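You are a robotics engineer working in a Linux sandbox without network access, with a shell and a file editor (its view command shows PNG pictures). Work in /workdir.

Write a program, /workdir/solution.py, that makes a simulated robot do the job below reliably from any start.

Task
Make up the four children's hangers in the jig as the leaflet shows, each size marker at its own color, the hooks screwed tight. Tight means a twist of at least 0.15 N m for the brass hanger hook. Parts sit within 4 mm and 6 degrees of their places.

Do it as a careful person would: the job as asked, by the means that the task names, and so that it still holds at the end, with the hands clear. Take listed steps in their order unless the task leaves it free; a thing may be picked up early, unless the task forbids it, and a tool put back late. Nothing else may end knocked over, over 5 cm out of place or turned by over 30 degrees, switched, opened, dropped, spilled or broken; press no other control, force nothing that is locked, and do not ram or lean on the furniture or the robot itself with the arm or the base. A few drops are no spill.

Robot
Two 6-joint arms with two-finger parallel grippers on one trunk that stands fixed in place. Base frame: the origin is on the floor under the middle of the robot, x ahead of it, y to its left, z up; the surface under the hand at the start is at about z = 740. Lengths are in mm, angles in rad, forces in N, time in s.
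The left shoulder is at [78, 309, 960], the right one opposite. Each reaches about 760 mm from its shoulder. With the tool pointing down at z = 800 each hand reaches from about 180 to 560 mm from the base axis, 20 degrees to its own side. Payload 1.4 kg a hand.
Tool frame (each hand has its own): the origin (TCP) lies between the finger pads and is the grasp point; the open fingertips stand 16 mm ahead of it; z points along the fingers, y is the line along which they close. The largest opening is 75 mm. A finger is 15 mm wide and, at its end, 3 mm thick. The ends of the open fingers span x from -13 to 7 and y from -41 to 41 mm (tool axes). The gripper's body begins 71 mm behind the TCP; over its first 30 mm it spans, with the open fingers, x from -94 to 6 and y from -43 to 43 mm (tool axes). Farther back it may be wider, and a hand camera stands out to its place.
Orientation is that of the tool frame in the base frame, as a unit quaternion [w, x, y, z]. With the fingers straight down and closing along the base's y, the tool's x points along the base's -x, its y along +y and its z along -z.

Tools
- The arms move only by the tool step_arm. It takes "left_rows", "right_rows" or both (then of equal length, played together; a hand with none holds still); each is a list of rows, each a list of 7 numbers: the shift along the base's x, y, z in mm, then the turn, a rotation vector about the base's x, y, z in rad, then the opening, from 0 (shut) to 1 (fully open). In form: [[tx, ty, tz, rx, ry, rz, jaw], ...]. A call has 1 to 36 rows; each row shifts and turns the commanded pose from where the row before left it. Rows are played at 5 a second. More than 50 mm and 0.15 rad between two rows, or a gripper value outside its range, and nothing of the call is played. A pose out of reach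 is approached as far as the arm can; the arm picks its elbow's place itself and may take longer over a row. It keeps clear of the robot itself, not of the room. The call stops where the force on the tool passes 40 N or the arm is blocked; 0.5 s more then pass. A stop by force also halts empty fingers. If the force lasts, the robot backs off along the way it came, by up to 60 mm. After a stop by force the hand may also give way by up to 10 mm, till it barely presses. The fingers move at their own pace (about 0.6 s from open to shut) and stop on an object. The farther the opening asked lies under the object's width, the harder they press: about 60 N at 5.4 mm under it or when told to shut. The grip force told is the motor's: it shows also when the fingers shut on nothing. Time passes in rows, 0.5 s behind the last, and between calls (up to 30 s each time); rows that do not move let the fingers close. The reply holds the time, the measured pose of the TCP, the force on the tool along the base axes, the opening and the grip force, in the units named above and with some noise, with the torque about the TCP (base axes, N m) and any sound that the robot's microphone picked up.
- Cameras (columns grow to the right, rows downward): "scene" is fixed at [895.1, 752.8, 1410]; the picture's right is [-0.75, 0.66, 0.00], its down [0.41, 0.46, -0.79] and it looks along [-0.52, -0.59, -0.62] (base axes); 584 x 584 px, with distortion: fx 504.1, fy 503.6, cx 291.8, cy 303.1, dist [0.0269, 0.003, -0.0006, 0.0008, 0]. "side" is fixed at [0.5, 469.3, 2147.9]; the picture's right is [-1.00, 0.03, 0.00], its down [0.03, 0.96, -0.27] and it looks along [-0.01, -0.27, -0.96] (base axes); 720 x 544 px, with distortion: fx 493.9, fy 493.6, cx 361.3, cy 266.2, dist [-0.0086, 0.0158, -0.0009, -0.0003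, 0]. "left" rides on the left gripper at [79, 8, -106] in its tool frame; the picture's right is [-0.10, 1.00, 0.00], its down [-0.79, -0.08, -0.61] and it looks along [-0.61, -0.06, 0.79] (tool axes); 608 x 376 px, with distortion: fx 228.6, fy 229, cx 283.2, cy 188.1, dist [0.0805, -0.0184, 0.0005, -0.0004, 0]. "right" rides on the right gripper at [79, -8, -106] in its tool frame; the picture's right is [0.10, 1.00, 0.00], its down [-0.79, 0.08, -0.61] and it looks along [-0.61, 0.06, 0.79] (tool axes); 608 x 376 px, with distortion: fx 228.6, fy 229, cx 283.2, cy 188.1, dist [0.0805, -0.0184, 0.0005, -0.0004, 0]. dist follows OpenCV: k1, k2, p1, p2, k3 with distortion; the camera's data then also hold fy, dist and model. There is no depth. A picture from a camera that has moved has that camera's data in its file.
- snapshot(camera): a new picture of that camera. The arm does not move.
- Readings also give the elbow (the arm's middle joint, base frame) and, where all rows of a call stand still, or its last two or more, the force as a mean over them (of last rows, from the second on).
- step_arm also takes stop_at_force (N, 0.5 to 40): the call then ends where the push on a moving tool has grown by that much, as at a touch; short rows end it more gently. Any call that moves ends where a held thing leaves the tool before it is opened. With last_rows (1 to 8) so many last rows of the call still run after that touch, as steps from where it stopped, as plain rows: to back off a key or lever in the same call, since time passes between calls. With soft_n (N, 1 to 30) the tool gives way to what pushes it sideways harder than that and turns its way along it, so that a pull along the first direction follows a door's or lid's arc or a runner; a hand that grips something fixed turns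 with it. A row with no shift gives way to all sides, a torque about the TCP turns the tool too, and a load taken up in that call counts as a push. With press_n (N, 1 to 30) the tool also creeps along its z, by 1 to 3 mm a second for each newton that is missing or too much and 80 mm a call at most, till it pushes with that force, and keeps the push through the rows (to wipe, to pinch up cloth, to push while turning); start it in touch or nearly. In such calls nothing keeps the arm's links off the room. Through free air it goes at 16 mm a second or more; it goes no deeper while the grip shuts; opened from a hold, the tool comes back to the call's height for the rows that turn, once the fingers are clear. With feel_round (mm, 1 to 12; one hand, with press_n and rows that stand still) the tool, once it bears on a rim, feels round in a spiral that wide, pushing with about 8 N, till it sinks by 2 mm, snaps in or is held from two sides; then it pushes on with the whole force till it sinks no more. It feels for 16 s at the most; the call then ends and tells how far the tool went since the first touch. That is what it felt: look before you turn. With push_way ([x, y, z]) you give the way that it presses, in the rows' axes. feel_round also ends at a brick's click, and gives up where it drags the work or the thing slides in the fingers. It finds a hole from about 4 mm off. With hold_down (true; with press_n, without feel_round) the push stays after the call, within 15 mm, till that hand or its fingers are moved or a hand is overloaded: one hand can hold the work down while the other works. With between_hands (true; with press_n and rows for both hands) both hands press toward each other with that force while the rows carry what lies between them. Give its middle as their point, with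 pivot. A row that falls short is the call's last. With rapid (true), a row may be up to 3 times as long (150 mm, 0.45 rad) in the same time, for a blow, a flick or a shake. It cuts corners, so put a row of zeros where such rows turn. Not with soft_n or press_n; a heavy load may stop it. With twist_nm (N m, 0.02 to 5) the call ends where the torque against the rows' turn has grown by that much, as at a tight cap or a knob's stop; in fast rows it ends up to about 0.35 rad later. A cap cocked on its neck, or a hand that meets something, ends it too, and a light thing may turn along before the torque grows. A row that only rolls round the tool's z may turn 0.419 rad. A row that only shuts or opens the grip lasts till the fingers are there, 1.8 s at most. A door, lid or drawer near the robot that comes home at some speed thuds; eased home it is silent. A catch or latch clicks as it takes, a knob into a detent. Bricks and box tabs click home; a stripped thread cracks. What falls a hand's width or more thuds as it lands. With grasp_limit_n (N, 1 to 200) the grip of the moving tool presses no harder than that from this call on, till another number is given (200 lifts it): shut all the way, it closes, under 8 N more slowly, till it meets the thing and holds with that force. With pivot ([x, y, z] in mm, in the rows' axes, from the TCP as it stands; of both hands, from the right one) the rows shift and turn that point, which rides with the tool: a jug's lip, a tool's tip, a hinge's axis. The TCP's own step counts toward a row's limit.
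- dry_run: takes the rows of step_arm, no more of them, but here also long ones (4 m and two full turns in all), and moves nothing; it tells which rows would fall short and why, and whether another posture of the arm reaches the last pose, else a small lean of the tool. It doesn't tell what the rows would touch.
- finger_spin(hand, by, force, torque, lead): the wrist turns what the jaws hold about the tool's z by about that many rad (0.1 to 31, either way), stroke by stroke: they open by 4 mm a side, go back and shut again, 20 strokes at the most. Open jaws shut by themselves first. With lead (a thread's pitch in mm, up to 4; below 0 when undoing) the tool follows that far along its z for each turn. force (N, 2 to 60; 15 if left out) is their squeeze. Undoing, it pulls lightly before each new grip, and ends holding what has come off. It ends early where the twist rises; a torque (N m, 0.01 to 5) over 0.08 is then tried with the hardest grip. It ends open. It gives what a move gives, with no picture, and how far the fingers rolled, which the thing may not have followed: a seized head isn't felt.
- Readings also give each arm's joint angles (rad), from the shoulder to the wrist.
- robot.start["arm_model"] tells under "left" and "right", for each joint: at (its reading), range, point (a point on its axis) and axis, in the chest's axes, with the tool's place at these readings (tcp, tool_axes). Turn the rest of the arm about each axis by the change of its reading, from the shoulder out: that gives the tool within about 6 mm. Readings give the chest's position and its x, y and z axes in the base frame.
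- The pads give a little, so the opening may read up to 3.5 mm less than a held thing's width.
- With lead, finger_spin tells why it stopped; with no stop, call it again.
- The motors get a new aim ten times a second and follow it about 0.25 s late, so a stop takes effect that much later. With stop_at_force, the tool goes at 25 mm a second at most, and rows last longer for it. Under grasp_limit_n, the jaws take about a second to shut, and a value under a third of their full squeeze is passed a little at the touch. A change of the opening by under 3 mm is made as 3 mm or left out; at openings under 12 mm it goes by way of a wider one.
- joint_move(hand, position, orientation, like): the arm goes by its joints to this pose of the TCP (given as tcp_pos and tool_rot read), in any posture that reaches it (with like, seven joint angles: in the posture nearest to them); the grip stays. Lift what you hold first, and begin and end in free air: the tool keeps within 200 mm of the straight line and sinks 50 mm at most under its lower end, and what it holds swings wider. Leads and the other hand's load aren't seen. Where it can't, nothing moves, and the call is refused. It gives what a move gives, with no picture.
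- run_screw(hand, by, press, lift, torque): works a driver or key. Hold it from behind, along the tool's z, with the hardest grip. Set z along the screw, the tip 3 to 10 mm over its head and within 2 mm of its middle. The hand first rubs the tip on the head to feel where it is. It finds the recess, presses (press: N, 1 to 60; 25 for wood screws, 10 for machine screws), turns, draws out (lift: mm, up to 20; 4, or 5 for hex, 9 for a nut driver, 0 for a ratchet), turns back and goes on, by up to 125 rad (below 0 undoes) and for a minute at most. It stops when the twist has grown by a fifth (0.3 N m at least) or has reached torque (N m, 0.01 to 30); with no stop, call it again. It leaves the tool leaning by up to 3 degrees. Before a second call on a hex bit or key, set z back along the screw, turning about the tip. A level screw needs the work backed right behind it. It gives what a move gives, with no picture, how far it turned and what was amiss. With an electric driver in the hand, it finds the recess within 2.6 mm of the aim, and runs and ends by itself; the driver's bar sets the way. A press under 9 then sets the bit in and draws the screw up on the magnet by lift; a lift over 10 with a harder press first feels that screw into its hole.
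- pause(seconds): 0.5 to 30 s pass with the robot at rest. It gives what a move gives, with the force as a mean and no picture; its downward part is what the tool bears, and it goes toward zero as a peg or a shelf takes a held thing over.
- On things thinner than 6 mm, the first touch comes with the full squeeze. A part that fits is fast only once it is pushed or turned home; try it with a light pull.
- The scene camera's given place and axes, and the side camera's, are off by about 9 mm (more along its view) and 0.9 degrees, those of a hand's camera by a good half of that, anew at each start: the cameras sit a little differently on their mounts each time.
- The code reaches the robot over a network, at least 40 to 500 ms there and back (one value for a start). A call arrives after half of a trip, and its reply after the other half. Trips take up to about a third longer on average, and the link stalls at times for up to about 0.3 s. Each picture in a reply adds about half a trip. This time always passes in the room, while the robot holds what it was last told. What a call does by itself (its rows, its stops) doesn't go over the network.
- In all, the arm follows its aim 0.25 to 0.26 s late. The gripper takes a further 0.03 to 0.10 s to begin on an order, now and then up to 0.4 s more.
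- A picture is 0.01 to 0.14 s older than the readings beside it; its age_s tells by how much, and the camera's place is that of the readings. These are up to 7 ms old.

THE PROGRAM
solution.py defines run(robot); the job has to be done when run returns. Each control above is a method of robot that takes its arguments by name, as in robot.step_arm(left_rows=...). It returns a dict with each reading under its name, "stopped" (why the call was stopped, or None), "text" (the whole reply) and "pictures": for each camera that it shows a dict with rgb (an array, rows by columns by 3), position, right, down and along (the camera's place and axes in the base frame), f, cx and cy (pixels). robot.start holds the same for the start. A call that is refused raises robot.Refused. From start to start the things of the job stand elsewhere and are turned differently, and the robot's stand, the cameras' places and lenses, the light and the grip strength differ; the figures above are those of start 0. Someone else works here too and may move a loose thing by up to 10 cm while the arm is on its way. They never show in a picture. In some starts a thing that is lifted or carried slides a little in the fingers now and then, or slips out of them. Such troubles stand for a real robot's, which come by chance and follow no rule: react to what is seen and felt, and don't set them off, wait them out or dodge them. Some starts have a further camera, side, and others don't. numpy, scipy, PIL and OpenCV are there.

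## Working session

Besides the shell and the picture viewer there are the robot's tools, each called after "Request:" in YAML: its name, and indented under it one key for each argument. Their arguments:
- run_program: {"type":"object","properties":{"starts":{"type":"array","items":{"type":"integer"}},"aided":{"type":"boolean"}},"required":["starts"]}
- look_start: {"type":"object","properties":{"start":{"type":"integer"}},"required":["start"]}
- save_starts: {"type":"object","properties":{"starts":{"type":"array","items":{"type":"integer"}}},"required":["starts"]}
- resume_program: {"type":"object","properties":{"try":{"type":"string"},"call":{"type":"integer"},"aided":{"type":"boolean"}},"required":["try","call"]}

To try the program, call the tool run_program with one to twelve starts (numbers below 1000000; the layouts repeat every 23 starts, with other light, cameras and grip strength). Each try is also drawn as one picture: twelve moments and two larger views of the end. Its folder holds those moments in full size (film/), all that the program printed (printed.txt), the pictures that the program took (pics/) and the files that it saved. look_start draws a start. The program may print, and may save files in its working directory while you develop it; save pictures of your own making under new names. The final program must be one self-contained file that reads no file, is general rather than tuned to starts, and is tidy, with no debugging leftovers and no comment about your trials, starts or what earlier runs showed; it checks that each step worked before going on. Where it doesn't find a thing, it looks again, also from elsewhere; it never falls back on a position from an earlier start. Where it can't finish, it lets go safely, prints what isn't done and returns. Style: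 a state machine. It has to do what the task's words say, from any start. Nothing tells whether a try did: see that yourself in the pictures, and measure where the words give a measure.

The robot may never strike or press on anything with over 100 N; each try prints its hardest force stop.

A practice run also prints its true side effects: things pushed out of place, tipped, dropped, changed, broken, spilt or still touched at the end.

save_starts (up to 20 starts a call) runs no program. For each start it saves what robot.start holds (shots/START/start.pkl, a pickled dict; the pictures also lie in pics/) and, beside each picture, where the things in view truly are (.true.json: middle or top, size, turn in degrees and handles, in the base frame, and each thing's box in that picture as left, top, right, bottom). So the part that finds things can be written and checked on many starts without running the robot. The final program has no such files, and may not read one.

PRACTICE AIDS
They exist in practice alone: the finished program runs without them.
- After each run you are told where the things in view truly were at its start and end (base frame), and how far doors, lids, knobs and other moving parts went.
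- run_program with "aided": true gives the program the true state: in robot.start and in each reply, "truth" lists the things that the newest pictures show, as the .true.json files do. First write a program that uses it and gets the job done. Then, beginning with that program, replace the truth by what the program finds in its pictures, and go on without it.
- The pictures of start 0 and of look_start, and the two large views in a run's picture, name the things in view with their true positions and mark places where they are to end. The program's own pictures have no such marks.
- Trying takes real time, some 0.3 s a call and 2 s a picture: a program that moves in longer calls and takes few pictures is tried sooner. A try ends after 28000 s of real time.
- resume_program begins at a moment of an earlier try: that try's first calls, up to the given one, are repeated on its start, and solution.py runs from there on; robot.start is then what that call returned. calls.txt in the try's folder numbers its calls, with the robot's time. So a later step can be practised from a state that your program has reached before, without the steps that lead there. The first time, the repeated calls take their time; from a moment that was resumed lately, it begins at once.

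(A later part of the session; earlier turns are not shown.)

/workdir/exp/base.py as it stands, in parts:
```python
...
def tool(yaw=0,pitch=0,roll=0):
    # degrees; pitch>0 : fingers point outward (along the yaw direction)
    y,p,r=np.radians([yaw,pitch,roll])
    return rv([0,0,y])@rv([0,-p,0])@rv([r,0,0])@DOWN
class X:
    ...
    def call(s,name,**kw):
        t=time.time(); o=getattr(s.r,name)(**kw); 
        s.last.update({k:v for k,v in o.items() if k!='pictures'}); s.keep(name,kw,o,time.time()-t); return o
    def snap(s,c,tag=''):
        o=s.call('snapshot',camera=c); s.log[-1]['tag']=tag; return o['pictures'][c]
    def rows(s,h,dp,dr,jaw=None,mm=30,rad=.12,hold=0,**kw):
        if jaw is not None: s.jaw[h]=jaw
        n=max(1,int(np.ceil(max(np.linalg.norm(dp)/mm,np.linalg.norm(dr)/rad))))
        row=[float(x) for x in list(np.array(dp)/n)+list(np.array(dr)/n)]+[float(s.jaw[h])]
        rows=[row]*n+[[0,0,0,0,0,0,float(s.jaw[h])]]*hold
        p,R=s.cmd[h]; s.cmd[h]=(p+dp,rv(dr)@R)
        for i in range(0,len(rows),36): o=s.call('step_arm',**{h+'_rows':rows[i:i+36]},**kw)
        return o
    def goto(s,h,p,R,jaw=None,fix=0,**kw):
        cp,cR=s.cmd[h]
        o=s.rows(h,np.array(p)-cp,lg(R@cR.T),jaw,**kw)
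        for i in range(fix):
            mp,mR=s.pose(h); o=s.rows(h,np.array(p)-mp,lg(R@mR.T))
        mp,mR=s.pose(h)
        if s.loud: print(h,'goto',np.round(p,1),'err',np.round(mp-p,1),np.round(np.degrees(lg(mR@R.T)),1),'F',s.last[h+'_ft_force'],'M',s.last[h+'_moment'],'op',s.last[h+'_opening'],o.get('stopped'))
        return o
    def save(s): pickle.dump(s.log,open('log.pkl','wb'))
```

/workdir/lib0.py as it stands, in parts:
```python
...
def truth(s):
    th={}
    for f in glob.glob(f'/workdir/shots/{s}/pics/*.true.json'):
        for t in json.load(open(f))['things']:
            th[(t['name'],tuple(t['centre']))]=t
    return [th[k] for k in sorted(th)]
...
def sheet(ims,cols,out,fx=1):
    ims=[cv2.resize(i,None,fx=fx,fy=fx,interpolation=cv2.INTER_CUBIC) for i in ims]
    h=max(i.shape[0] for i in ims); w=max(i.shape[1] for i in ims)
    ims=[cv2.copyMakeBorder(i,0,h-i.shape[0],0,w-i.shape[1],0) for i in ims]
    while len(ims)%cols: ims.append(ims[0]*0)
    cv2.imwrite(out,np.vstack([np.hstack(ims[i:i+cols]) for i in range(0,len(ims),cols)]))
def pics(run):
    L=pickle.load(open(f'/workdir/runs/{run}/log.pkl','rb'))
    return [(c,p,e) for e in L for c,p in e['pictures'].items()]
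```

View /workdir/start0/pics/000_scene.png

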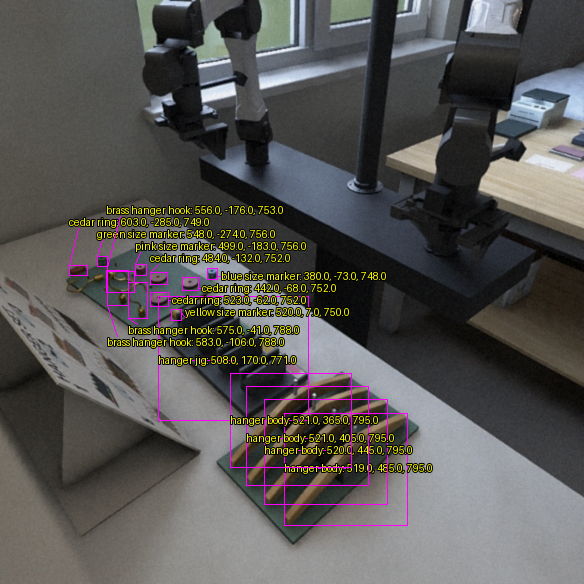

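```bash
cd /workdir && cat tmp/f0.py tmp/f1.py tmp/j4.py && cat exp/e3.py && cat tmp/layouts.txt | head -60
```

```text
import sys; sys.path[:0]=['/workdir','/workdir/exp']
from lib0 import *; from base import q2R
exec(''.join(open(f).read() for f in sorted(glob.glob('/workdir/src/[a-d]_*.py'))))
np.set_printoptions(suppress=True,precision=2,linewidth=200)
if __name__=='__main__':
    for h in HANDS:
        M=[]
        for s in range(23):
            d=load(s); p=Picture(d['pictures'][h]); M.append(inverse(pose(d[h+'_tcp_pos'],q2R(d[h+'_tool_rot'])))@p.told)
        M=np.array(M); print(h,M.mean(0)[:3]*[1000,1000,1000,1],M.std(0)[:3,3])
    p=Picture(load(6)['pictures']['left']); p.camera=inverse(pose(load(6)['left_tcp_pos'],q2R(load(6)['left_tool_rot'])))@p.told
    def tri(a,b,dy):
        r=p.rays(np.array([a,b])/1.9+[60,130]); A=np.zeros((3,3));B=np.zeros(3)
        for d,o in zip(r,(p.eye-[0,dy,0],p.eye)): Q=np.eye(3)-np.outer(d,d); A+=Q;B+=Q@o
        return np.linalg.solve(A,B)
    for n,a,b,dy in(('tip',(322,62),(441,51),-37.5),('kink',(298,115),(421,102),-37.5),('sh',(125,262),(330,248),-37.5),('base',(104,298),(323,285),-37.5),('bin',(218,291),(436,280),-37.5),('tipR',(573,41),(446,51),37.5),('shR',(800,212),(582,240),37.5),('baseR',(885,313),(610,322),37.5)): print(n,tri(a,b,dy))
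    for h in HANDS:
        q=np.array([.3,.4,1.2,1.1,1.3,.5]); print(backward(h,forward(h,q)[0])-q,gravity_torques(h,q))
from f0 import *
from scipy.spatial import cKDTree
MOUNT={'left':pose((79.54,8.17,-107.31),np.array([[-97.51,-786.98,-609.22],[995.23,-77.2,-59.57],[-0.15,-612.13,790.76]])/1000),'right':pose((80.28,-8.55,-107.18),np.array([[97.32,-787.11,-609.09],[995.25,77.08,59.41],[0.19,-611.98,790.87]])/1000)}
for h in MOUNT: u,_,vt=np.linalg.svd(MOUNT[h][:3,:3]); MOUNT[h][:3,:3]=u@vt
F=dict(f0=4,b0=-4,o0=2,f1=6,b1=-9,o1=3,f2=7,b2=-20,o2=7,z2=-3,f3=7,b3=-45,o3=14,i3=1,f4=7,b4=-65,o4=22,z4=-54,i4=3,i0=0,i2=0,z0=16,ob=1.)
def finger(F,sg):
    S=[(F['z0'],F['f0'],F['b0'],F['i0'],F['o0']),(12,F['f1'],F['b1'],F['i0'],F['o1']),(F['z2'],F['f2'],F['b2'],F['i2'],F['o2']),(-28,F['f3'],F['b3'],F['i3'],F['o3']),(F['z4'],F['f4'],F['b4'],F['i4'],F['o4'])]
    sec=[[(x,y*sg,z) for x in(f,b) for y in(i,o)] for z,f,b,i,o in S]
    return Shape([Piece(a+b,'dark',2.) for a,b in zip(sec,sec[1:])])
def marks(sh,eye,op):
    out=[]
    for sg,s in zip((-1,1),sh):
        m=s.edges(eye-[0,sg*op/2,0]).moved(pose((0,sg*op/2,0))); out.append(m[m.at[:,2]>-48])
    return Marks.join(out)
def score(p,M,Ds):
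    g=cv2.GaussianBlur(np.log(p.smooth.mean(2)+20),(0,0),1.5); px,n=p.normals(M)
    q=p.pixels(M.at[None]+Ds[:,None]); v=p.sample(g,q+n*1.5)-p.sample(g,q-n*1.5)
    return np.clip(v,-.3,.3).mean(1)
sets=[]
for s in range(23):
    d=load(s)
    for h in HANDS:
        P=[(Picture(d['pictures'][h]),75.)]
        if s in(18,6,8):
            L=pickle.load(open(f'runs/006_start{s}/log.pkl','rb'))
            for a,e in zip(L,L[1:]):
                if h in e['pictures'] and (e.get('tag')=='finger' or len(P)<14 and len(P)>7): P.append((Picture(e['pictures'][h]),a[h+'_opening']))
        sets.append(dict(s=s,h=h,P=P,M=MOUNT[h].copy()))
sh=[finger(F,g) for g in(-1,1)]
G=np.array(list(itertools.product(*[np.arange(-10,10.1,1.5)]*3)))
for S in sets:
    sc=0
    for p,op in S['P'][:4]: sc=sc+score(p,marks(sh,S['M'][:3,3],op).moved(inverse(S['M']))[::3],G)
    S['M']=nudge(S['M'],np.r_[-G[sc.argmax()],0,0,0])
keys=[k for k in F if k not in('z0','ob')]; F0=dict(F)
sig=np.array([3.]*3+[.35*DEG]*3)
for span in(5,4,4,3,3,3,2,2,2,2):
    sh=[finger(F,g) for g in(-1,1)]; dsh=[[finger(dict(F,**{k:F[k]+.02}),g) for g in(-1,1)] for k in keys]
    allm=lambda sh:[Marks.join([p.marks for p in s.pieces]) for s in sh]
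    base=allm(sh); ders=[]
    for d in dsh:
        dm=allm(d); ders.append([(b.at[cKDTree(np.c_[b.at,np.abs(b.along)]).query(np.c_[a.at,np.abs(a.along)])[1]]-a.at)/.02 for a,b in zip(base,dm)])
    ders=np.concatenate([np.array([d[i] for d in ders]) for i in(0,1)],1); ders[np.linalg.norm(ders,axis=2)>3]=0
    tree=cKDTree(np.vstack([base[0].at-[0,50,0],base[1].at+[0,50,0]]))
    H=np.eye(len(keys))/9; b=np.array([F[k]-F0[k] for k in keys])/9; back=[]; rs=[]
    for S in sets:
        A=[];B=[];R=[];W=[]
        for p,op in S['P']:
            m=marks(sh,S['M'][:3,3],op); l=m.moved(inverse(S['M'])); ok=p.shows(p.pixels(l.at)); m=m[ok]; l=l[ok]
            f,n,w=p.find_edges(l,span); r,g=p.misfit(l.at,f,n); idx=tree.query(m.at+np.outer(np.where(m.at[:,1]<0,-1,1),[0,50-op/2,0]))[1]
            A.append(np.c_[-g,np.cross(g,l.at)]); B.append(((ders[:,idx]@S['M'][:3,:3])*g).sum(2).T); R.append(r); W.append(w*robust(r,span)/.5**2/4/len(S['P'])**.5)
        A,B,R,W=map(np.concatenate,(A,B,R,W)); S['q']=(np.median(np.abs(R)),W.mean()*len(S['P'])**.5); rs.append(S['q'])
        Ai=np.linalg.inv(A.T@(A*W[:,None])+np.diag(1/sig**2)); AB=A.T@(B*W[:,None]); ga=A.T@(W*R)+difference(MOUNT[S['h']],S['M'])/sig**2
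        H+=B.T@(B*W[:,None])-AB.T@Ai@AB; b+=B.T@(W*R)-AB.T@Ai@ga; back.append((S,Ai,AB,ga))
    d=-np.linalg.solve(H,b)
    for k,x in zip(keys,d): F[k]+=x
    for S,Ai,AB,ga in back: S['M']=nudge(S['M'],-Ai@(ga+AB@d))
print(np.mean(rs,0),{k:round(float(v),1) for k,v in F.items()})
for h in HANDS:
    E=np.array([np.r_[S['M'][:3,3]-MOUNT[h][:3,3],difference(MOUNT[h],S['M'])[3:]/DEG] for S in sets if S['h']==h]); print(h,E.mean(0),E.std(0),np.abs(E).max(0))
for S in sets:
    if S['s'] in(2,10,13,6,8,18): print(S['s'],S['h'],S['M'][:3,3]-MOUNT[S['h']][:3,3],difference(MOUNT[S['h']],S['M'])[3:]/DEG,np.array(S['q']))
def draw(p,px,fx=3):
    im=cv2.resize(p.rgb[:,:,::-1],None,fx=fx,fy=fx,interpolation=cv2.INTER_CUBIC)
    for u in px: cv2.circle(im,tuple(np.round(((u+.5)*fx-.5)*16).astype(int)),14,(0,0,255),-1,shift=4)
    return im
ims=[]
for si,pi in((12,1),(13,4),(36,0),(37,6)):
    S=sets[si]; p,op=S['P'][pi]; ims.append(draw(p,p.pixels(marks(sh,S['M'][:3,3],op).moved(inverse(S['M'])).at))[420:900,350:1350])
sheet(ims,2,'tmp/a.png',.9)
import sys; sys.path[:0]=['/workdir','/workdir/exp','/workdir/tmp']
from j1 import *; from kin import *; from base import q2R
def grav(h,q):
    p,R,P,A=fk(h,q,True); g=np.array([0,0,-9.81e-3])
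    coms=[(1.2,(P[1]+P[2])/2,1),(1.0,(P[2]+P[3])/2,2),(.4,(P[3]+P[4])/2,3),(.4,P[4],4),(.6,p-90*R[:,2]-35*R[:,0],5)]
    return np.array([sum(m*np.cross(c-P[i],g)@A[i] for m,c,k in coms if k>=i) for i in range(6)])
J=dict(J0,y0=-42,y1=42,pitch=66.5,H=13,wi=6,wo=10,s0=-67.6,s1=-46.5,sx=135.5,p0=-65,p1=-49.2,px=26.6)
keys=[k for k in J if k not in('x0',)]
X={2:np.r_[0.65,-0.25,1.23,-1.51,1.67,1.98,-0.34,-1.48,-7.43,0.25,0.08,-0.02,-2.18,0.15,-0.35],10:np.r_[-0.24,0.19,0.67,-1.81,-0.13,1.92,-2.23,-2.48,-2.52,0.03,0.02,-0.02,1.47,-0.07,-0.21],13:np.r_[-0.77,-0.79,2.24,-0.32,-1.45,1.21,3.1,-3.48,5.05,0.01,0.59,0.49,-9.14,0.04,1.16]}
X={s:np.r_[x,np.zeros(18+4)] for s,x in X.items()}
C={}
for s in X:
    cams,Rj,pj=setup(f'005_start{s}',s); L=pickle.load(open(f'runs/005_start{s}/log.pkl','rb'))
    D=[];prev=None;last=None;TP=[]
    for e in L:
        if 'left_tcp_pos' in e: prev=last; last=np.array(e['left_joint angles'])[[0,1,3,4,5,6]]; tp=(np.array(e['left_tcp_pos']),q2R(e['left_tool_rot']))
        if e['call']=='snapshot' and 'left' in e['pictures']: D.append(np.clip((last-prev)/.03,-1,1)); TP.append(tp)
    Rc=Rot.from_matrix([t[1].T@c.R0 for t,c in zip(TP,cams)]).mean().as_matrix(); pc=np.mean([t[1].T@(c.p0-t[0]) for t,c in zip(TP,cams)],0)
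    for c,d in zip(cams,D):
        c.Rc=Rc;c.pcm=pc;c.q=ik('left',c.p0-c.R0@Rc.T@pc,c.R0@Rc.T); c.g=grav('left',c.q); c.d=d; c.Rj=Rj;c.pj=pj; c.dev=np.zeros(6); c.f0=c.f.copy(); c.c0=c.c.copy()
    C[s]=cams
def pose(c,x):
    p,R=fk('left',c.q+np.radians(x[:6]+x[15:21]*c.g+x[21:27]*c.d+x[27:33]*np.clip(c.g/.05,-1,1)))
    P=p+R@(c.pcm+x[6:9]); RR=R@c.Rc@rv(np.radians(x[9:12]))
    Rj=rv([0,0,np.radians(x[14])]); o=np.array([450,200,0]); P=Rj.T@(P-o-[x[12],x[13],0])+o; RR=Rj.T@RR
    P=P+RR@c.dev[:3]; RR=RR@rv(c.dev[3:])
    return (P-c.pj)@c.Rj,c.Rj.T@RR
def step(rng,sig,dsig,fitJ=True):
    P,T,S,tag=jig(J); dP=[(jig(dict(J,**{k:J[k]+.01}))[0]-P)/.01 for k in keys]; nk=len(keys); K=37
    N=nk+K*len(X); H=np.zeros((N,N)); b=np.zeros(N); H[:nk,:nk]+=np.eye(nk)*(1e-1 if fitJ else 1e8); H[0,0]+=1e6; back=[]; st=[]
    for si,s in enumerate(X):
        sl=np.r_[np.arange(nk),nk+K*si+np.arange(K)]; x=X[s]; acc=[]
        for c in C[s]:
            c.p,c.R=pose(c,x); c.f=c.f0+x[33]; c.c=c.c0+x[34:36]
            M=np.zeros((6,K))
            for k in range(33):
                if sig[k]<1e-3: continue
                xx=x.copy(); xx[k]+=.01; p,R=pose(c,xx); M[:,k]=np.r_[c.R.T@(p-c.p),lg(c.R.T@R)]/.01
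            v=vis(P,S,c.p)&c.ok(c.proj(P)); m,n,w=search(c,P[v],T[v],rng)
            D=(P[v]-c.p)@c.R; uv=c.pc(D); r=((uv-m)*n).sum(1)
            Jd=np.stack([((c.pc(D+e*.01)-uv)*n).sum(1)/.01 for e in np.eye(3)],1)
            A=np.c_[-Jd,np.cross(Jd,D)]; AM=A@M; AM[:,33]=((uv-c.c)*n).sum(1)/c.f[0]; AM[:,34:36]=n
            B=np.c_[np.stack([(Jd*(d[v]@c.R)).sum(1) for d in dP],1),AM]
            W=w/(1+(r/(rng*.25))**2)**2/.5**2; acc.append((np.median(np.abs(r[w>.5])),W.mean()*.25))
            Ai=np.linalg.inv(A.T@(A*W[:,None])+np.diag(1/dsig**2)); AB=A.T@(B*W[:,None]); ga=A.T@(W*r)+c.dev/dsig**2
            H[np.ix_(sl,sl)]+=B.T@(B*W[:,None])-AB.T@Ai@AB; b[sl]+=B.T@(W*r)-AB.T@Ai@ga; back.append((c,Ai,AB,ga,sl)); c.res=(r,w,tag[v])
        i=nk+K*si+np.arange(K); H[i,i]+=1/sig**2; b[i]+=x/sig**2; st.append(np.mean(acc,0))
    d=-np.linalg.solve(H,b)*1.3
    for k,dd in zip(keys,d): J[k]+=dd
    for si,s in enumerate(X): X[s]=X[s]+d[nk+K*si:nk+K*si+K]
    for c,Ai,AB,ga,sl in back: c.dev=c.dev-Ai@(ga+AB@d[sl]/1.3)
    return np.array(st).ravel()
def show():
    print({k:round(float(v),2) for k,v in J.items()})
    for s,x in X.items(): print(s,'off',x[:6],'he',x[6:12],'jig',x[12:15],'\n   sag',x[15:21],'dir',x[21:27],'play',x[27:33],'intr',x[33:36],'dev',np.std([c.dev for c in C[s]],0)*[1,1,1,57,57,57])
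def S_(sg,sd,sb,si): return np.r_[[2]*6,[4]*3,[.6]*3,.4,.4,.4,[sg]*6,[sd]*6,[sb]*6,[si]*3,1e-4]
if __name__=='__main__':
    for rng in(4,4,3,3,3,2.5,2.5,2.5,2,2,2,2): st=step(rng,S_(.5,1e-4,1e-4,1e-4),np.array([.05]*3+[.0003]*3))
    print(st); show()
    for rng in(2,)*8: st=step(rng,S_(.5,.3,.3,1e-4),np.array([.05]*3+[.0003]*3))
    print(st); show()
    for rng in(2,)*6: st=step(rng,S_(.5,.3,.3,2),np.array([.3]*3+[.002]*3))
    print(st); show()
    P,T,S,tag=jig(J); allc=C[2]+C[10]+C[13]
    sheet([draw(c,P[vis(P,S,c.p)])[:700,300:1300] for c in [allc[i] for i in (20,27,50,90)]],2,'tmp/a.png')
def T(robot,name): return [t for t in robot.start['truth'] if name in t['name']]
def run(robot):
    x=X(robot); rng=np.random.default_rng(2)
    def go(h,p,R,**kw):
        if margin(h,p,R)<0.03: print('skip',np.round(p)); return False
        o=x.goto(h,p,R,**kw)
        if 'out of reach' in o['text']: print('SHORT'); x.cmd[h]=x.pose(h)
        return True
    def tour(h,tgt,n,dmin,dmax,zmin,tag):
        cam=np.array([79.5,8*SIDE[h],-107.3]); look=np.array([-0.45,-0.06*SIDE[h],0.89]); poses=[]
        az=np.degrees(np.arctan2(tgt[1]-300*SIDE[h],tgt[0]-60))
        for _ in range(20000):
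            R=tool(az+rng.uniform(-85,85),rng.uniform(-12,20),rng.uniform(-25,25))
            p=np.array(tgt)+rng.uniform(-25,25,3)*[1,1,0]-R@look*rng.uniform(dmin,dmax)-R@cam
            if p[2]>zmin and p[0]<540 and margin(h,p,R)>0.1: poses.append((p,R))
            if len(poses)==n: break
        cur=x.pose(h)
        while poses:
            i=min(range(len(poses)),key=lambda i:np.linalg.norm(poses[i][0]-cur[0])+150*np.linalg.norm(lg(poses[i][1]@cur[1].T)))
            cur=poses.pop(i)
            if go(h,*cur): x.snap(h,tag)
    try:
        c=T(robot,'jig')[0]['centre']; b=np.mean([t['centre'] for t in T(robot,'body')],0)
        go('right',[330,-400,980],tool(-20)); go('left',[330,400,980],tool(20))
        for h in('left','right'):
            s=SIDE[h]
            go(h,[330,300*s+(250 if s>0 else -20),930],tool(75 if s>0 else 0,0 if s>0 else 15))
            for j in(1,.7,.45,.25,.1,0,1): x.rows(h,np.zeros(3),np.zeros(3),jaw=j,hold=4); x.snap(h,'finger')
        go('right',[260,-420,980],tool(-20))
        tour('left',[b[0],b[1],780],14,230,330,890,'rack')
        tour('left',[c[0],c[1],760],14,240,340,890,'jig')
        go('left',[250,520,980],tool(30))
        go('right',[350,-200,960],tool(0))
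        m=np.mean([t['centre'] for t in T(robot,'marker')],0)
        tour('right',[m[0],m[1],750],14,250,350,870,'mat')
        hk=T(robot,'hook'); hk=min(hk,key=lambda t:np.hypot(t['centre'][0]-60,t['centre'][1]+300))['centre']
        tour('right',hk,10,190,250,850,'hook')
        go('right',[260,-420,980],tool(-20))
        x.snap('side'); x.snap('scene')
    finally: x.save()
== start 0 ['scene', 'left', 'right', 'side']
   blue size marker [380.0, -73.0, 748.0] 124.0 0 [740.0, 756.0] 
   brass hanger hook [556.0, -176.0, 753.0] -174.0 95 [743.0, 763.0] 
   brass hanger hook [575.0, -41.0, 788.0] 7.0 0 [748.0, 828.0] 
   brass hanger hook [583.0, -106.0, 788.0] 7.0 0 [748.0, 828.0] 
   cedar ring [442.0, -68.0, 752.0] 45.0 0 [748.0, 757.0] 
   cedar ring [484.0, -132.0, 752.0] -72.0 0 [748.0, 757.0] 
   cedar ring [523.0, -62.0, 752.0] -166.0 0 [748.0, 757.0] 
   cedar ring [603.0, -285.0, 749.0] -7.0 16 [739.0, 759.0] 
   green size marker [548.0, -274.0, 756.0] 159.0 0 [748.0, 764.0] 
   hanger body [519.0, 485.0, 795.0] 1.0 0 [748.0, 842.0] 
   hanger body [520.0, 445.0, 795.0] 1.0 0 [748.0, 842.0] 
   hanger body [521.0, 365.0, 795.0] 1.0 0 [748.0, 842.0] 
   hanger body [521.0, 405.0, 795.0] 1.0 0 [748.0, 842.0] 
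   hanger jig [508.0, 170.0, 771.0] -90.0 0 [740.0, 802.0] [280.0, 140.0, 62.0]
   pink size marker [499.0, -183.0, 756.0] -113.0 0 [748.0, 764.0] 
   yellow size marker [520.0, 7.0, 750.0] -175.0 90 [736.0, 763.0] 
== start 1 ['scene', 'left', 'right', 'side']
   blue size marker [506.0, -141.0, 756.0] 16.0 0 [748.0, 764.0] 
   brass hanger hook [544.0, -205.0, 753.0] 91.0 95 [743.0, 763.0] 
   brass hanger hook [630.0, -58.0, 749.0] -69.0 87 [740.0, 758.0] 
   brass hanger hook [759.0, -62.0, 745.0] 70.0 95 [735.0, 755.0] 
   cedar ring [384.0, -185.0, 750.0] -158.0 18 [738.0, 761.0] 
   cedar ring [390.0, -18.0, 752.0] 176.0 25 [740.0, 764.0] 
   cedar ring [518.0, -59.0, 752.0] 42.0 0 [748.0, 757.0] 
   cedar ring [547.0, -282.0, 752.0] -24.0 27 [737.0, 766.0] 
   green size marker [505.0, -230.0, 756.0] 99.0 0 [748.0, 764.0] 
   hanger body [470.0, 513.0, 795.0] 8.0 0 [748.0, 842.0] 
   hanger body [476.0, 474.0, 795.0] 8.0 0 [748.0, 842.0] 
   hanger body [482.0, 434.0, 795.0] 8.0 0 [748.0, 842.0] 
   hanger body [488.0, 394.0, 795.0] 8.0 0 [748.0, 842.0] 
   hanger jig [485.0, 210.0, 771.0] -12.0 0 [740.0, 802.0] [280.0, 140.0, 62.0]
   pink size marker [491.0, -189.0, 756.0] -36.0 0 [748.0, 764.0] 
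   yellow size marker [510.0, 0.0, 752.0] -166.0 31 [738.0, 766.0] 
== start 2 ['scene', 'left', 'right', 'side']
   blue size marker [395.0, -160.0, 756.0] 44.0 0 [748.0, 764.0] 
   brass hanger hook [518.0, -228.0, 788.0] 0.0 0 [748.0, 828.0] 
   brass hanger hook [557.0, -55.0, 750.0] 152.0 102 [734.0, 766.0] 
   brass hanger hook [572.0, -140.0, 745.0] 168.0 95 [735.0, 755.0] 
   cedar ring [329.0, -194.0, 749.0] -99.0 15 [739.0, 758.0] 
   cedar ring [344.0, -81.0, 752.0] 164.0 0 [748.0, 757.0] 
   cedar ring [485.0, -270.0, 752.0] -78.0 0 [748.0, 757.0] 
   cedar ring [499.0, -46.0, 749.0] 36.0 15 [738.0, 760.0] 
   green size marker [423.0, -267.0, 756.0] 64.0 0 [748.0, 764.0] 
   hanger body [421.0, 342.0, 795.0] -3.0 0 [748.0, 842.0] 
   hanger body [423.0, 382.0, 795.0] -3.0 0 [748.0, 842.0] 
   hanger body [426.0, 422.0, 795.0] -3.0 0 [748.0, 842.0] 
   hanger body [428.0, 462.0, 795.0] -3.0 0 [748.0, 842.0] 
   hanger jig [462.0, 193.0, 771.0] -9.0 0 [740.0, 802.0] [280.0, 140.0, 62.0]
   pink size marker [485.0, -191.0, 756.0] 101.0 0 [748.0, 764.0] 
   yellow size marker [475.0, -114.0, 756.0] 124.0 0 [748.0, 764.0] 
== start 3 ['scene', 'left', 'right', 'side']
   blue size marker [525.0, -39.0, 756.0] 99.0 0 [748.0, 764.0] 
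   brass hanger hook [587.0, -48.0, 752.0] 54.0 97 [739.0, 766.0] 
   brass hanger hook [591.0, 12.0, 751.0] 145.0 101 [732.0, 769.0] 
   brass hanger hook [607.0, -132.0, 750.0] 101.0 102 [734.0, 766.0] 
   cedar ring [381.0, -129.0, 749.0] -149.0 16 [738.0, 760.0] 
   cedar ring [387.0, -221.0, 751.0] -111.0 21 [738.0, 763.0] 
   cedar ring [476.0, -126.0, 752.0] 34.0 0 [748.0, 757.0] 
   cedar ring [544.0, -243.0, 749.0] 180.0 16 [740.0, 758.0] 
```

```bash
cd /workdir && python3 -c "
from lib0 import *
P=pics('006_start18')
import collections
for i,(c,p,e) in enumerate(P): print(i,c,e.get('tag'),end=' | ')
sel=[p['rgb'][:,:,::-1] for c,p,e in P if e.get('tag')=='jig'][::4]+[p['rgb'][:,:,::-1] for c,p,e in P if e.get('tag')=='rack'][::7]+[p['rgb'][:,:,::-1] for c,p,e in P if e.get('tag')=='mat'][::7]
sheet(sel,2,'tmp/a.png',1.4)
"
```

```text
0 scene None | 1 right None | 2 left None | 3 side None | 4 left finger | 5 left finger | 6 left finger | 7 left finger | 8 left finger | 9 left finger | 10 left finger | 11 right finger | 12 right finger | 13 right finger | 14 right finger | 15 right finger | 16 right finger | 17 right finger | 18 left rack | 19 left rack | 20 left rack | 21 left rack | 22 left rack | 23 left rack | 24 left rack | 25 left rack | 26 left rack | 27 left rack | 28 left rack | 29 left rack | 30 left rack | 31 left rack | 32 left jig | 33 left jig | 34 left jig | 35 left jig | 36 left jig | 37 left jig | 38 left jig | 39 left jig | 40 left jig | 41 left jig | 42 left jig | 43 left jig | 44 left jig | 45 left jig | 46 right mat | 47 right mat | 48 right mat | 49 right mat | 50 right mat | 51 right mat | 52 right mat | 53 right mat | 54 right mat | 55 right mat | 56 right mat | 57 right mat | 58 right mat | 59 right mat | 60 right hook | 61 right hook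 | 62 right hook | 63 right hook | 64 right hook | 65 right hook | 66 right hook | 67 right hook | 68 right hook | 69 right hook | 70 side  | 71 scene  | 
```

View /workdir/tmp/a.png

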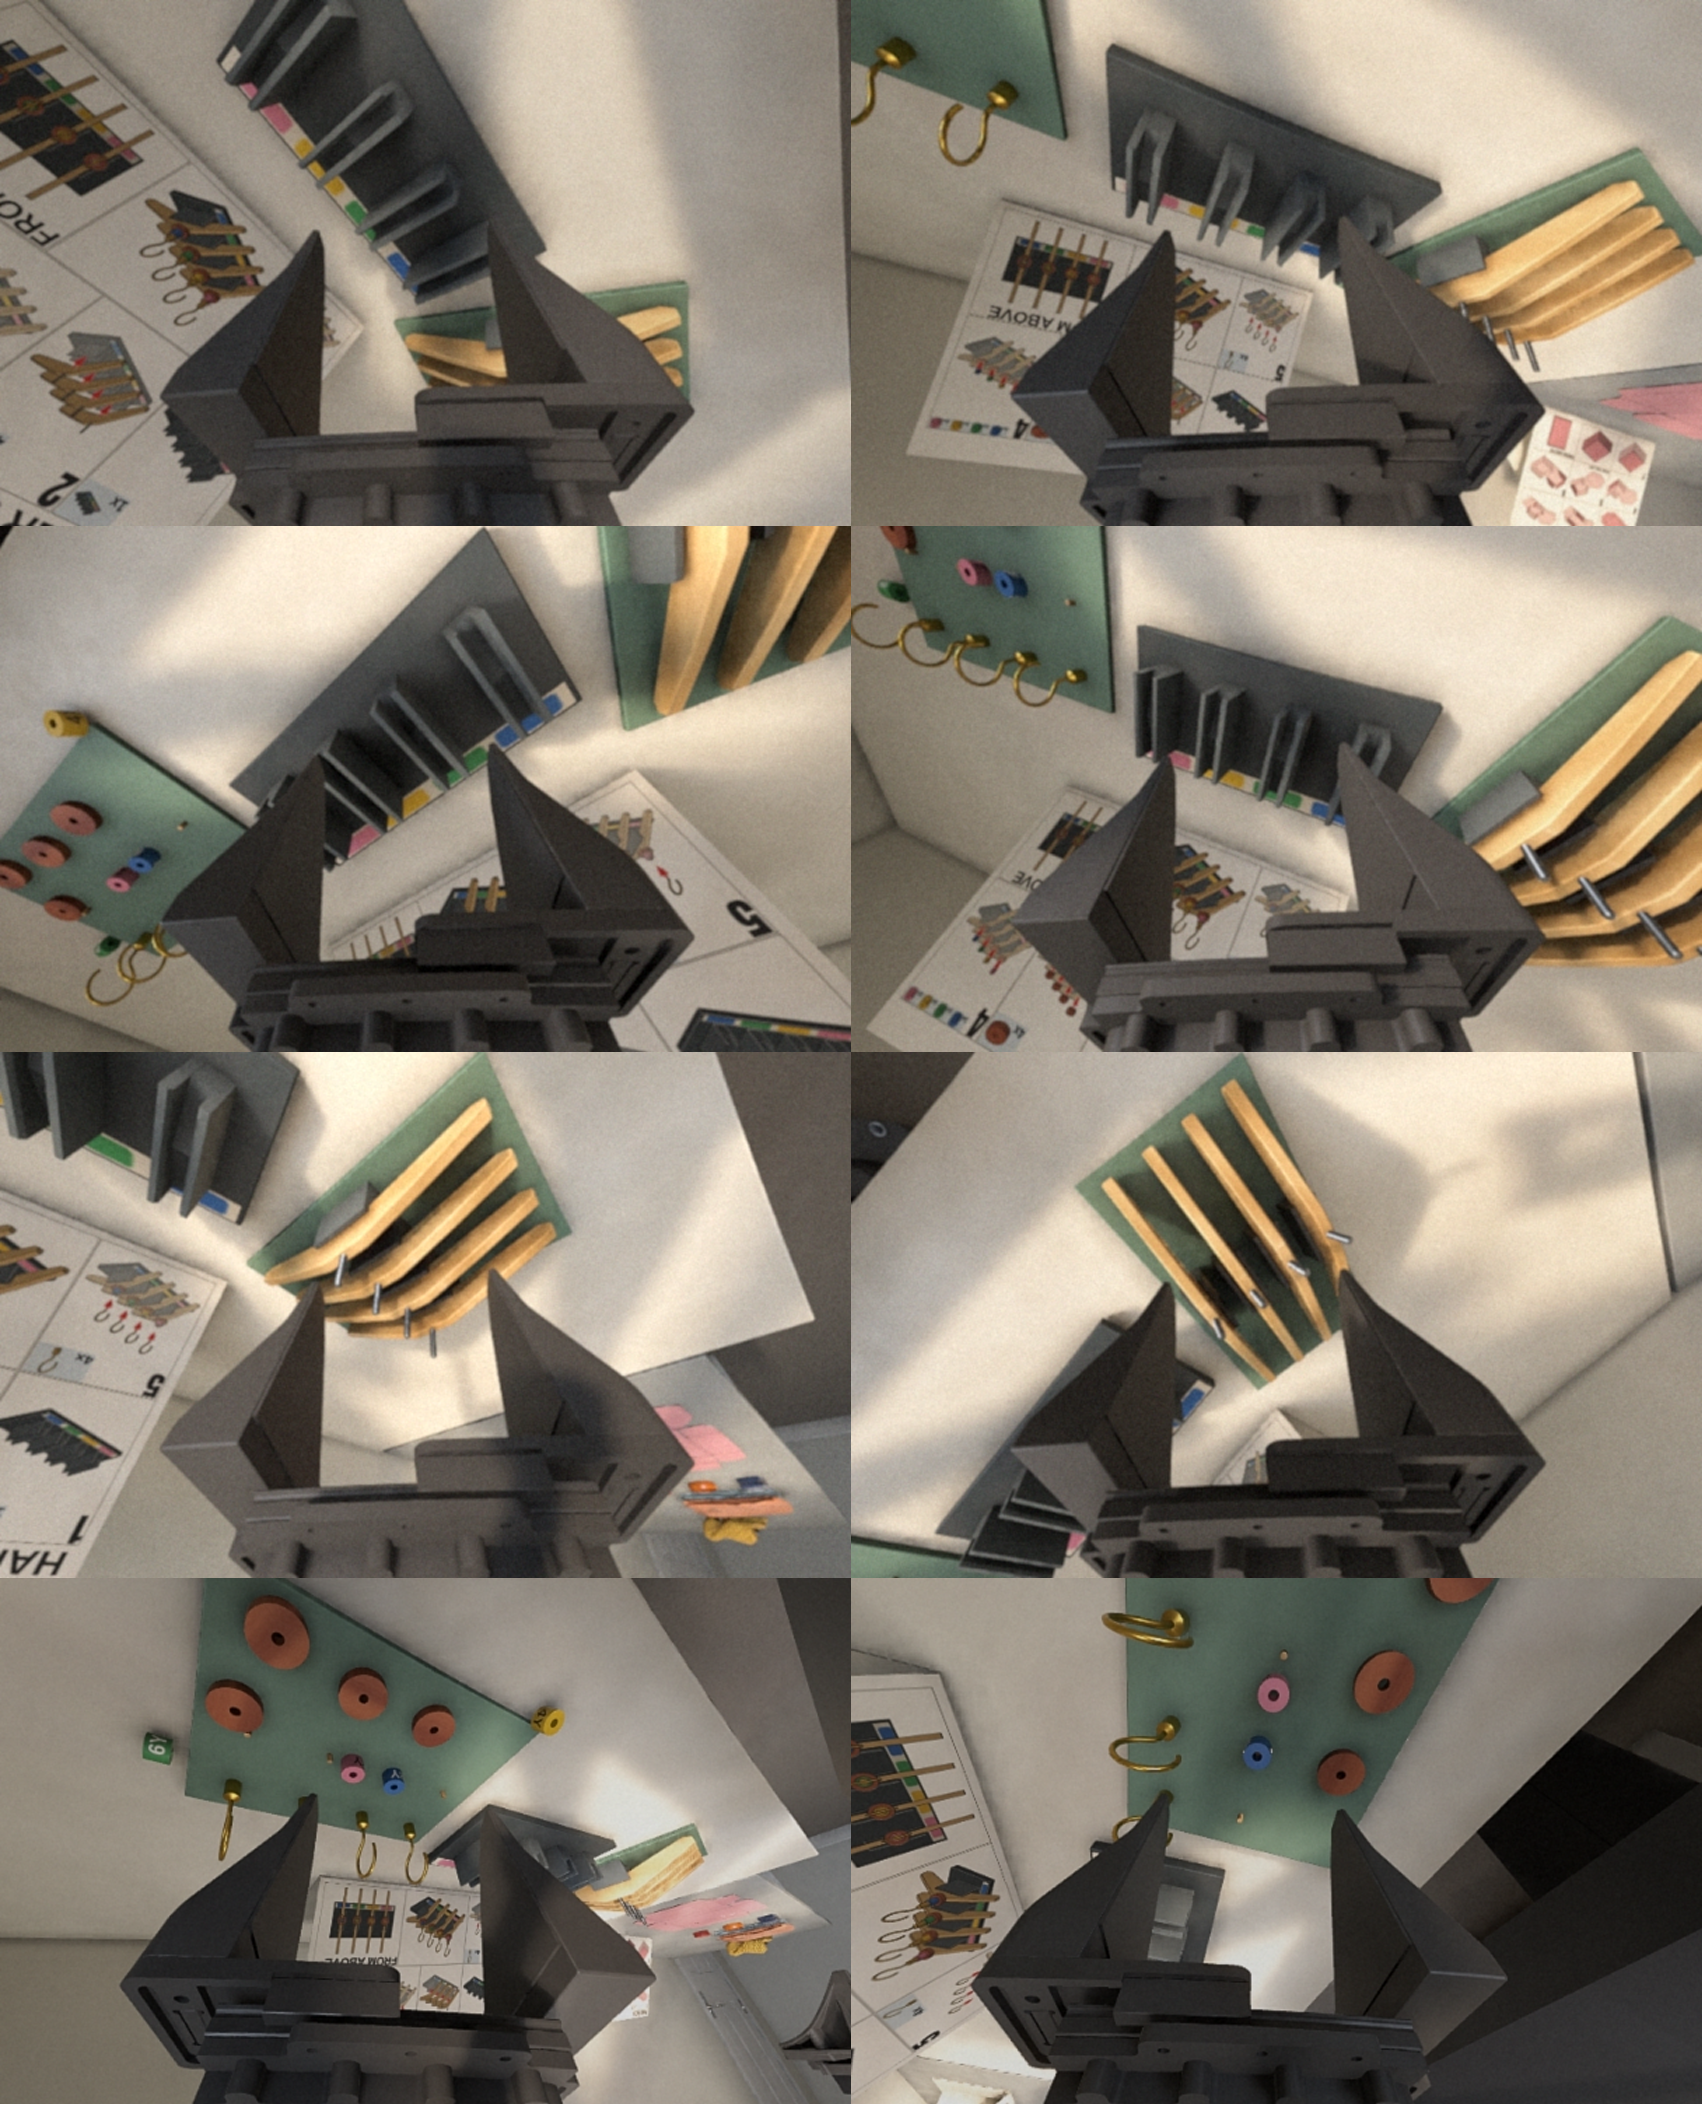

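```bash
cd /workdir && cat > exp/e4.py <<'EOF'
def T(o,name): return [t for t in o['truth'] if name in t['name']]
def run(robot):
    x=X(robot); h='left'
    def say(tag,o): print(tag,np.round(o[h+'_tcp_pos'],1),'F',o[h+'_ft_force'],'M',o[h+'_moment'],'op',o[h+'_opening'],o['stopped'],[(t['centre'],t.get('turn_deg',t.get('turn'))) for t in T(o,'jig')] if 'truth' in o else '')
    try:
        J=T(robot.start,'jig')[0]; print(J); c=np.array(J['centre'],float); yaw=[v for k,v in J.items() if 'turn' in k or 'yaw' in k][0]
        u=np.array([np.cos(np.radians(yaw)),np.sin(np.radians(yaw)),0])
        p=min((c+u*s for s in(-100,-33,33,100)),key=lambda p:np.hypot(p[0]-60,p[1]-300))
        ty=(yaw+90+90)%180-90
        x.goto('right',[260,-420,980],tool(-20))
        R=tool(ty)
        say('above',x.goto(h,[p[0],p[1],860],R,jaw=.65,fix=1)); x.snap(h)
        say('down',x.goto(h,[p[0],p[1],795],R,mm=10,stop_at_force=15)); x.snap(h)
        say('shut',x.rows(h,np.zeros(3),np.zeros(3),jaw=0,hold=5)); x.snap(h)
        for i in range(3): say('lift',x.rows(h,np.array([0,0,6.]),np.zeros(3),hold=3))
        x.snap('scene')
        for i in range(3): say('lower',x.rows(h,np.array([0,0,-6.]),np.zeros(3),hold=3))
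        for i in range(4):
            o=x.rows(h,np.array([-20.,0,0]),np.zeros(3),mm=10); say('pull',o)
            if o['stopped']: break
        say('open',x.rows(h,np.zeros(3),np.zeros(3),jaw=.6,hold=4))
        x.rows(h,np.array([0,0,120.]),np.zeros(3)); say('end',x.call('pause',seconds=.5)); x.snap('scene')
    finally: x.save()
EOF
cat exp/base.py exp/kin.py exp/e4.py > solution.py
python3 - <<'EOF'
import sys; sys.path.insert(0,'/workdir')
from lib0 import *
for s in range(23):
    J=[t for t in truth(s) if 'jig' in t['name']][0]
    if s==0: print(J)
    yaw=[v for k,v in J.items() if 'turn' in k or 'yaw' in k][0]; c=np.array(J['centre'][:2]); u=np.array([np.cos(np.radians(yaw)),np.sin(np.radians(yaw))])
    B=np.mean([t['centre'] for t in truth(s) if 'body' in t['name']],0)
    print(s,c,yaw,[int(np.hypot(*(c+u*k-[60,300]))) for k in(-100,-33,33,100)],[int(np.hypot(*(c+u*k-[60,-300]))) for k in(-100,-33,33,100)],B[:2].round(),[int(np.hypot(*(np.array(t['centre'][:2])-[60,300]))) for t in truth(s) if 'body' in t['name']])
EOF
```

```text
{'name': 'hanger jig', 'centre': [508.0, 170.0, 771.0], 'size': [280.0, 140.0, 62.0], 'yaw': -90.0, 'tilt': 0, 'foot_top_z': [740.0, 802.0], 'box': [70, 165, 225, 235]}
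0 [508. 170.] -90.0 [449, 458, 476, 503] [724, 673, 625, 581] [520. 425.] [494, 482, 465, 472]
1 [485. 210.] -12.0 [334, 401, 467, 534] [623, 649, 679, 716] [479. 454.] [462, 450, 442, 438]
2 [462. 193.] -9.0 [316, 383, 448, 515] [592, 620, 653, 691] [424. 402.] [363, 372, 385, 402]
3 [479. 205.] -92.0 [422, 424, 437, 458] [737, 682, 630, 580] [474. 527.] [445, 461, 482, 504]
4 [549. 104.] 4.0 [438, 497, 556, 618] [556, 607, 661, 718] [519. 463.] [469, 480, 495, 511]
5 [417. 151.] 149.0 [486, 419, 354, 288] [596, 580, 571, 571] [482. 419.] [420, 431, 446, 463]
6 [508. 220.] -90.0 [448, 450, 462, 482] [764, 711, 661, 614] [540. 493.] [532, 522, 514, 508]
7 [536. 284.] -122.0 [533, 493, 460, 434] [852, 786, 720, 654] [513. 563.] [490, 512, 536, 562]
8 [419. 209.] 10.0 [282, 340, 400, 463] [556, 599, 646, 697] [508. 464.] [495, 482, 471, 464]
9 [437. 138.] 13.0 [334, 384, 437, 494] [500, 551, 604, 661] [441. 449.] [410, 408, 410, 416]
10 [411. 248.] 161.0 [453, 387, 322, 257] [681, 659, 643, 634] [426. 480.] [431, 415, 402, 394]
11 [505. 204.] 180.0 [553, 487, 423, 358] [742, 694, 650, 610] [469. 384.] [430, 421, 414, 412]
12 [404. 251.] 168.0 [447, 380, 314, 247] [690, 661, 639, 622] [431. 544.] [478, 454, 434, 416]
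13 [409. 217.] 12.0 [271, 329, 388, 451] [556, 600, 647, 699] [462. 532.] [489, 471, 456, 443]
14 [458. 270.] -90.0 [404, 398, 402, 418] [779, 722, 668, 615] [428. 562.] [477, 459, 444, 433]
15 [502. 230.] -31.0 [356, 417, 478, 541] [681, 685, 695, 712] [427. 485.] [386, 402, 420, 442]
16 [451. 169.] -5.0 [316, 380, 444, 510] [559, 592, 630, 672] [535. 427.] [503, 495, 488, 486]
17 [431. 217.] -144.0 [452, 402, 359, 322] [731, 667, 605, 542] [434. 503.] [393, 414, 438, 464]
18 [453. 272.] 95.0 [421, 400, 390, 390] [620, 668, 719, 773] [438. 545.] [412, 436, 464, 492]
19 [449. 236.] 139.0 [482, 422, 366, 313] [661, 660, 665, 678] [450. 516.] [408, 433, 460, 488]
20 [437. 157.] 177.0 [499, 434, 371, 309] [656, 612, 573, 538] [452. 454.] [422, 420, 422, 427]
21 [340. 250.] 179.0 [383, 317, 251, 186] [667, 632, 603, 580] [404. 510.] [425, 409, 396, 388]
22 [426. 206.] -177.0 [474, 409, 346, 284] [691, 645, 604, 567] [462. 558.] [435, 463, 493, 524]
```

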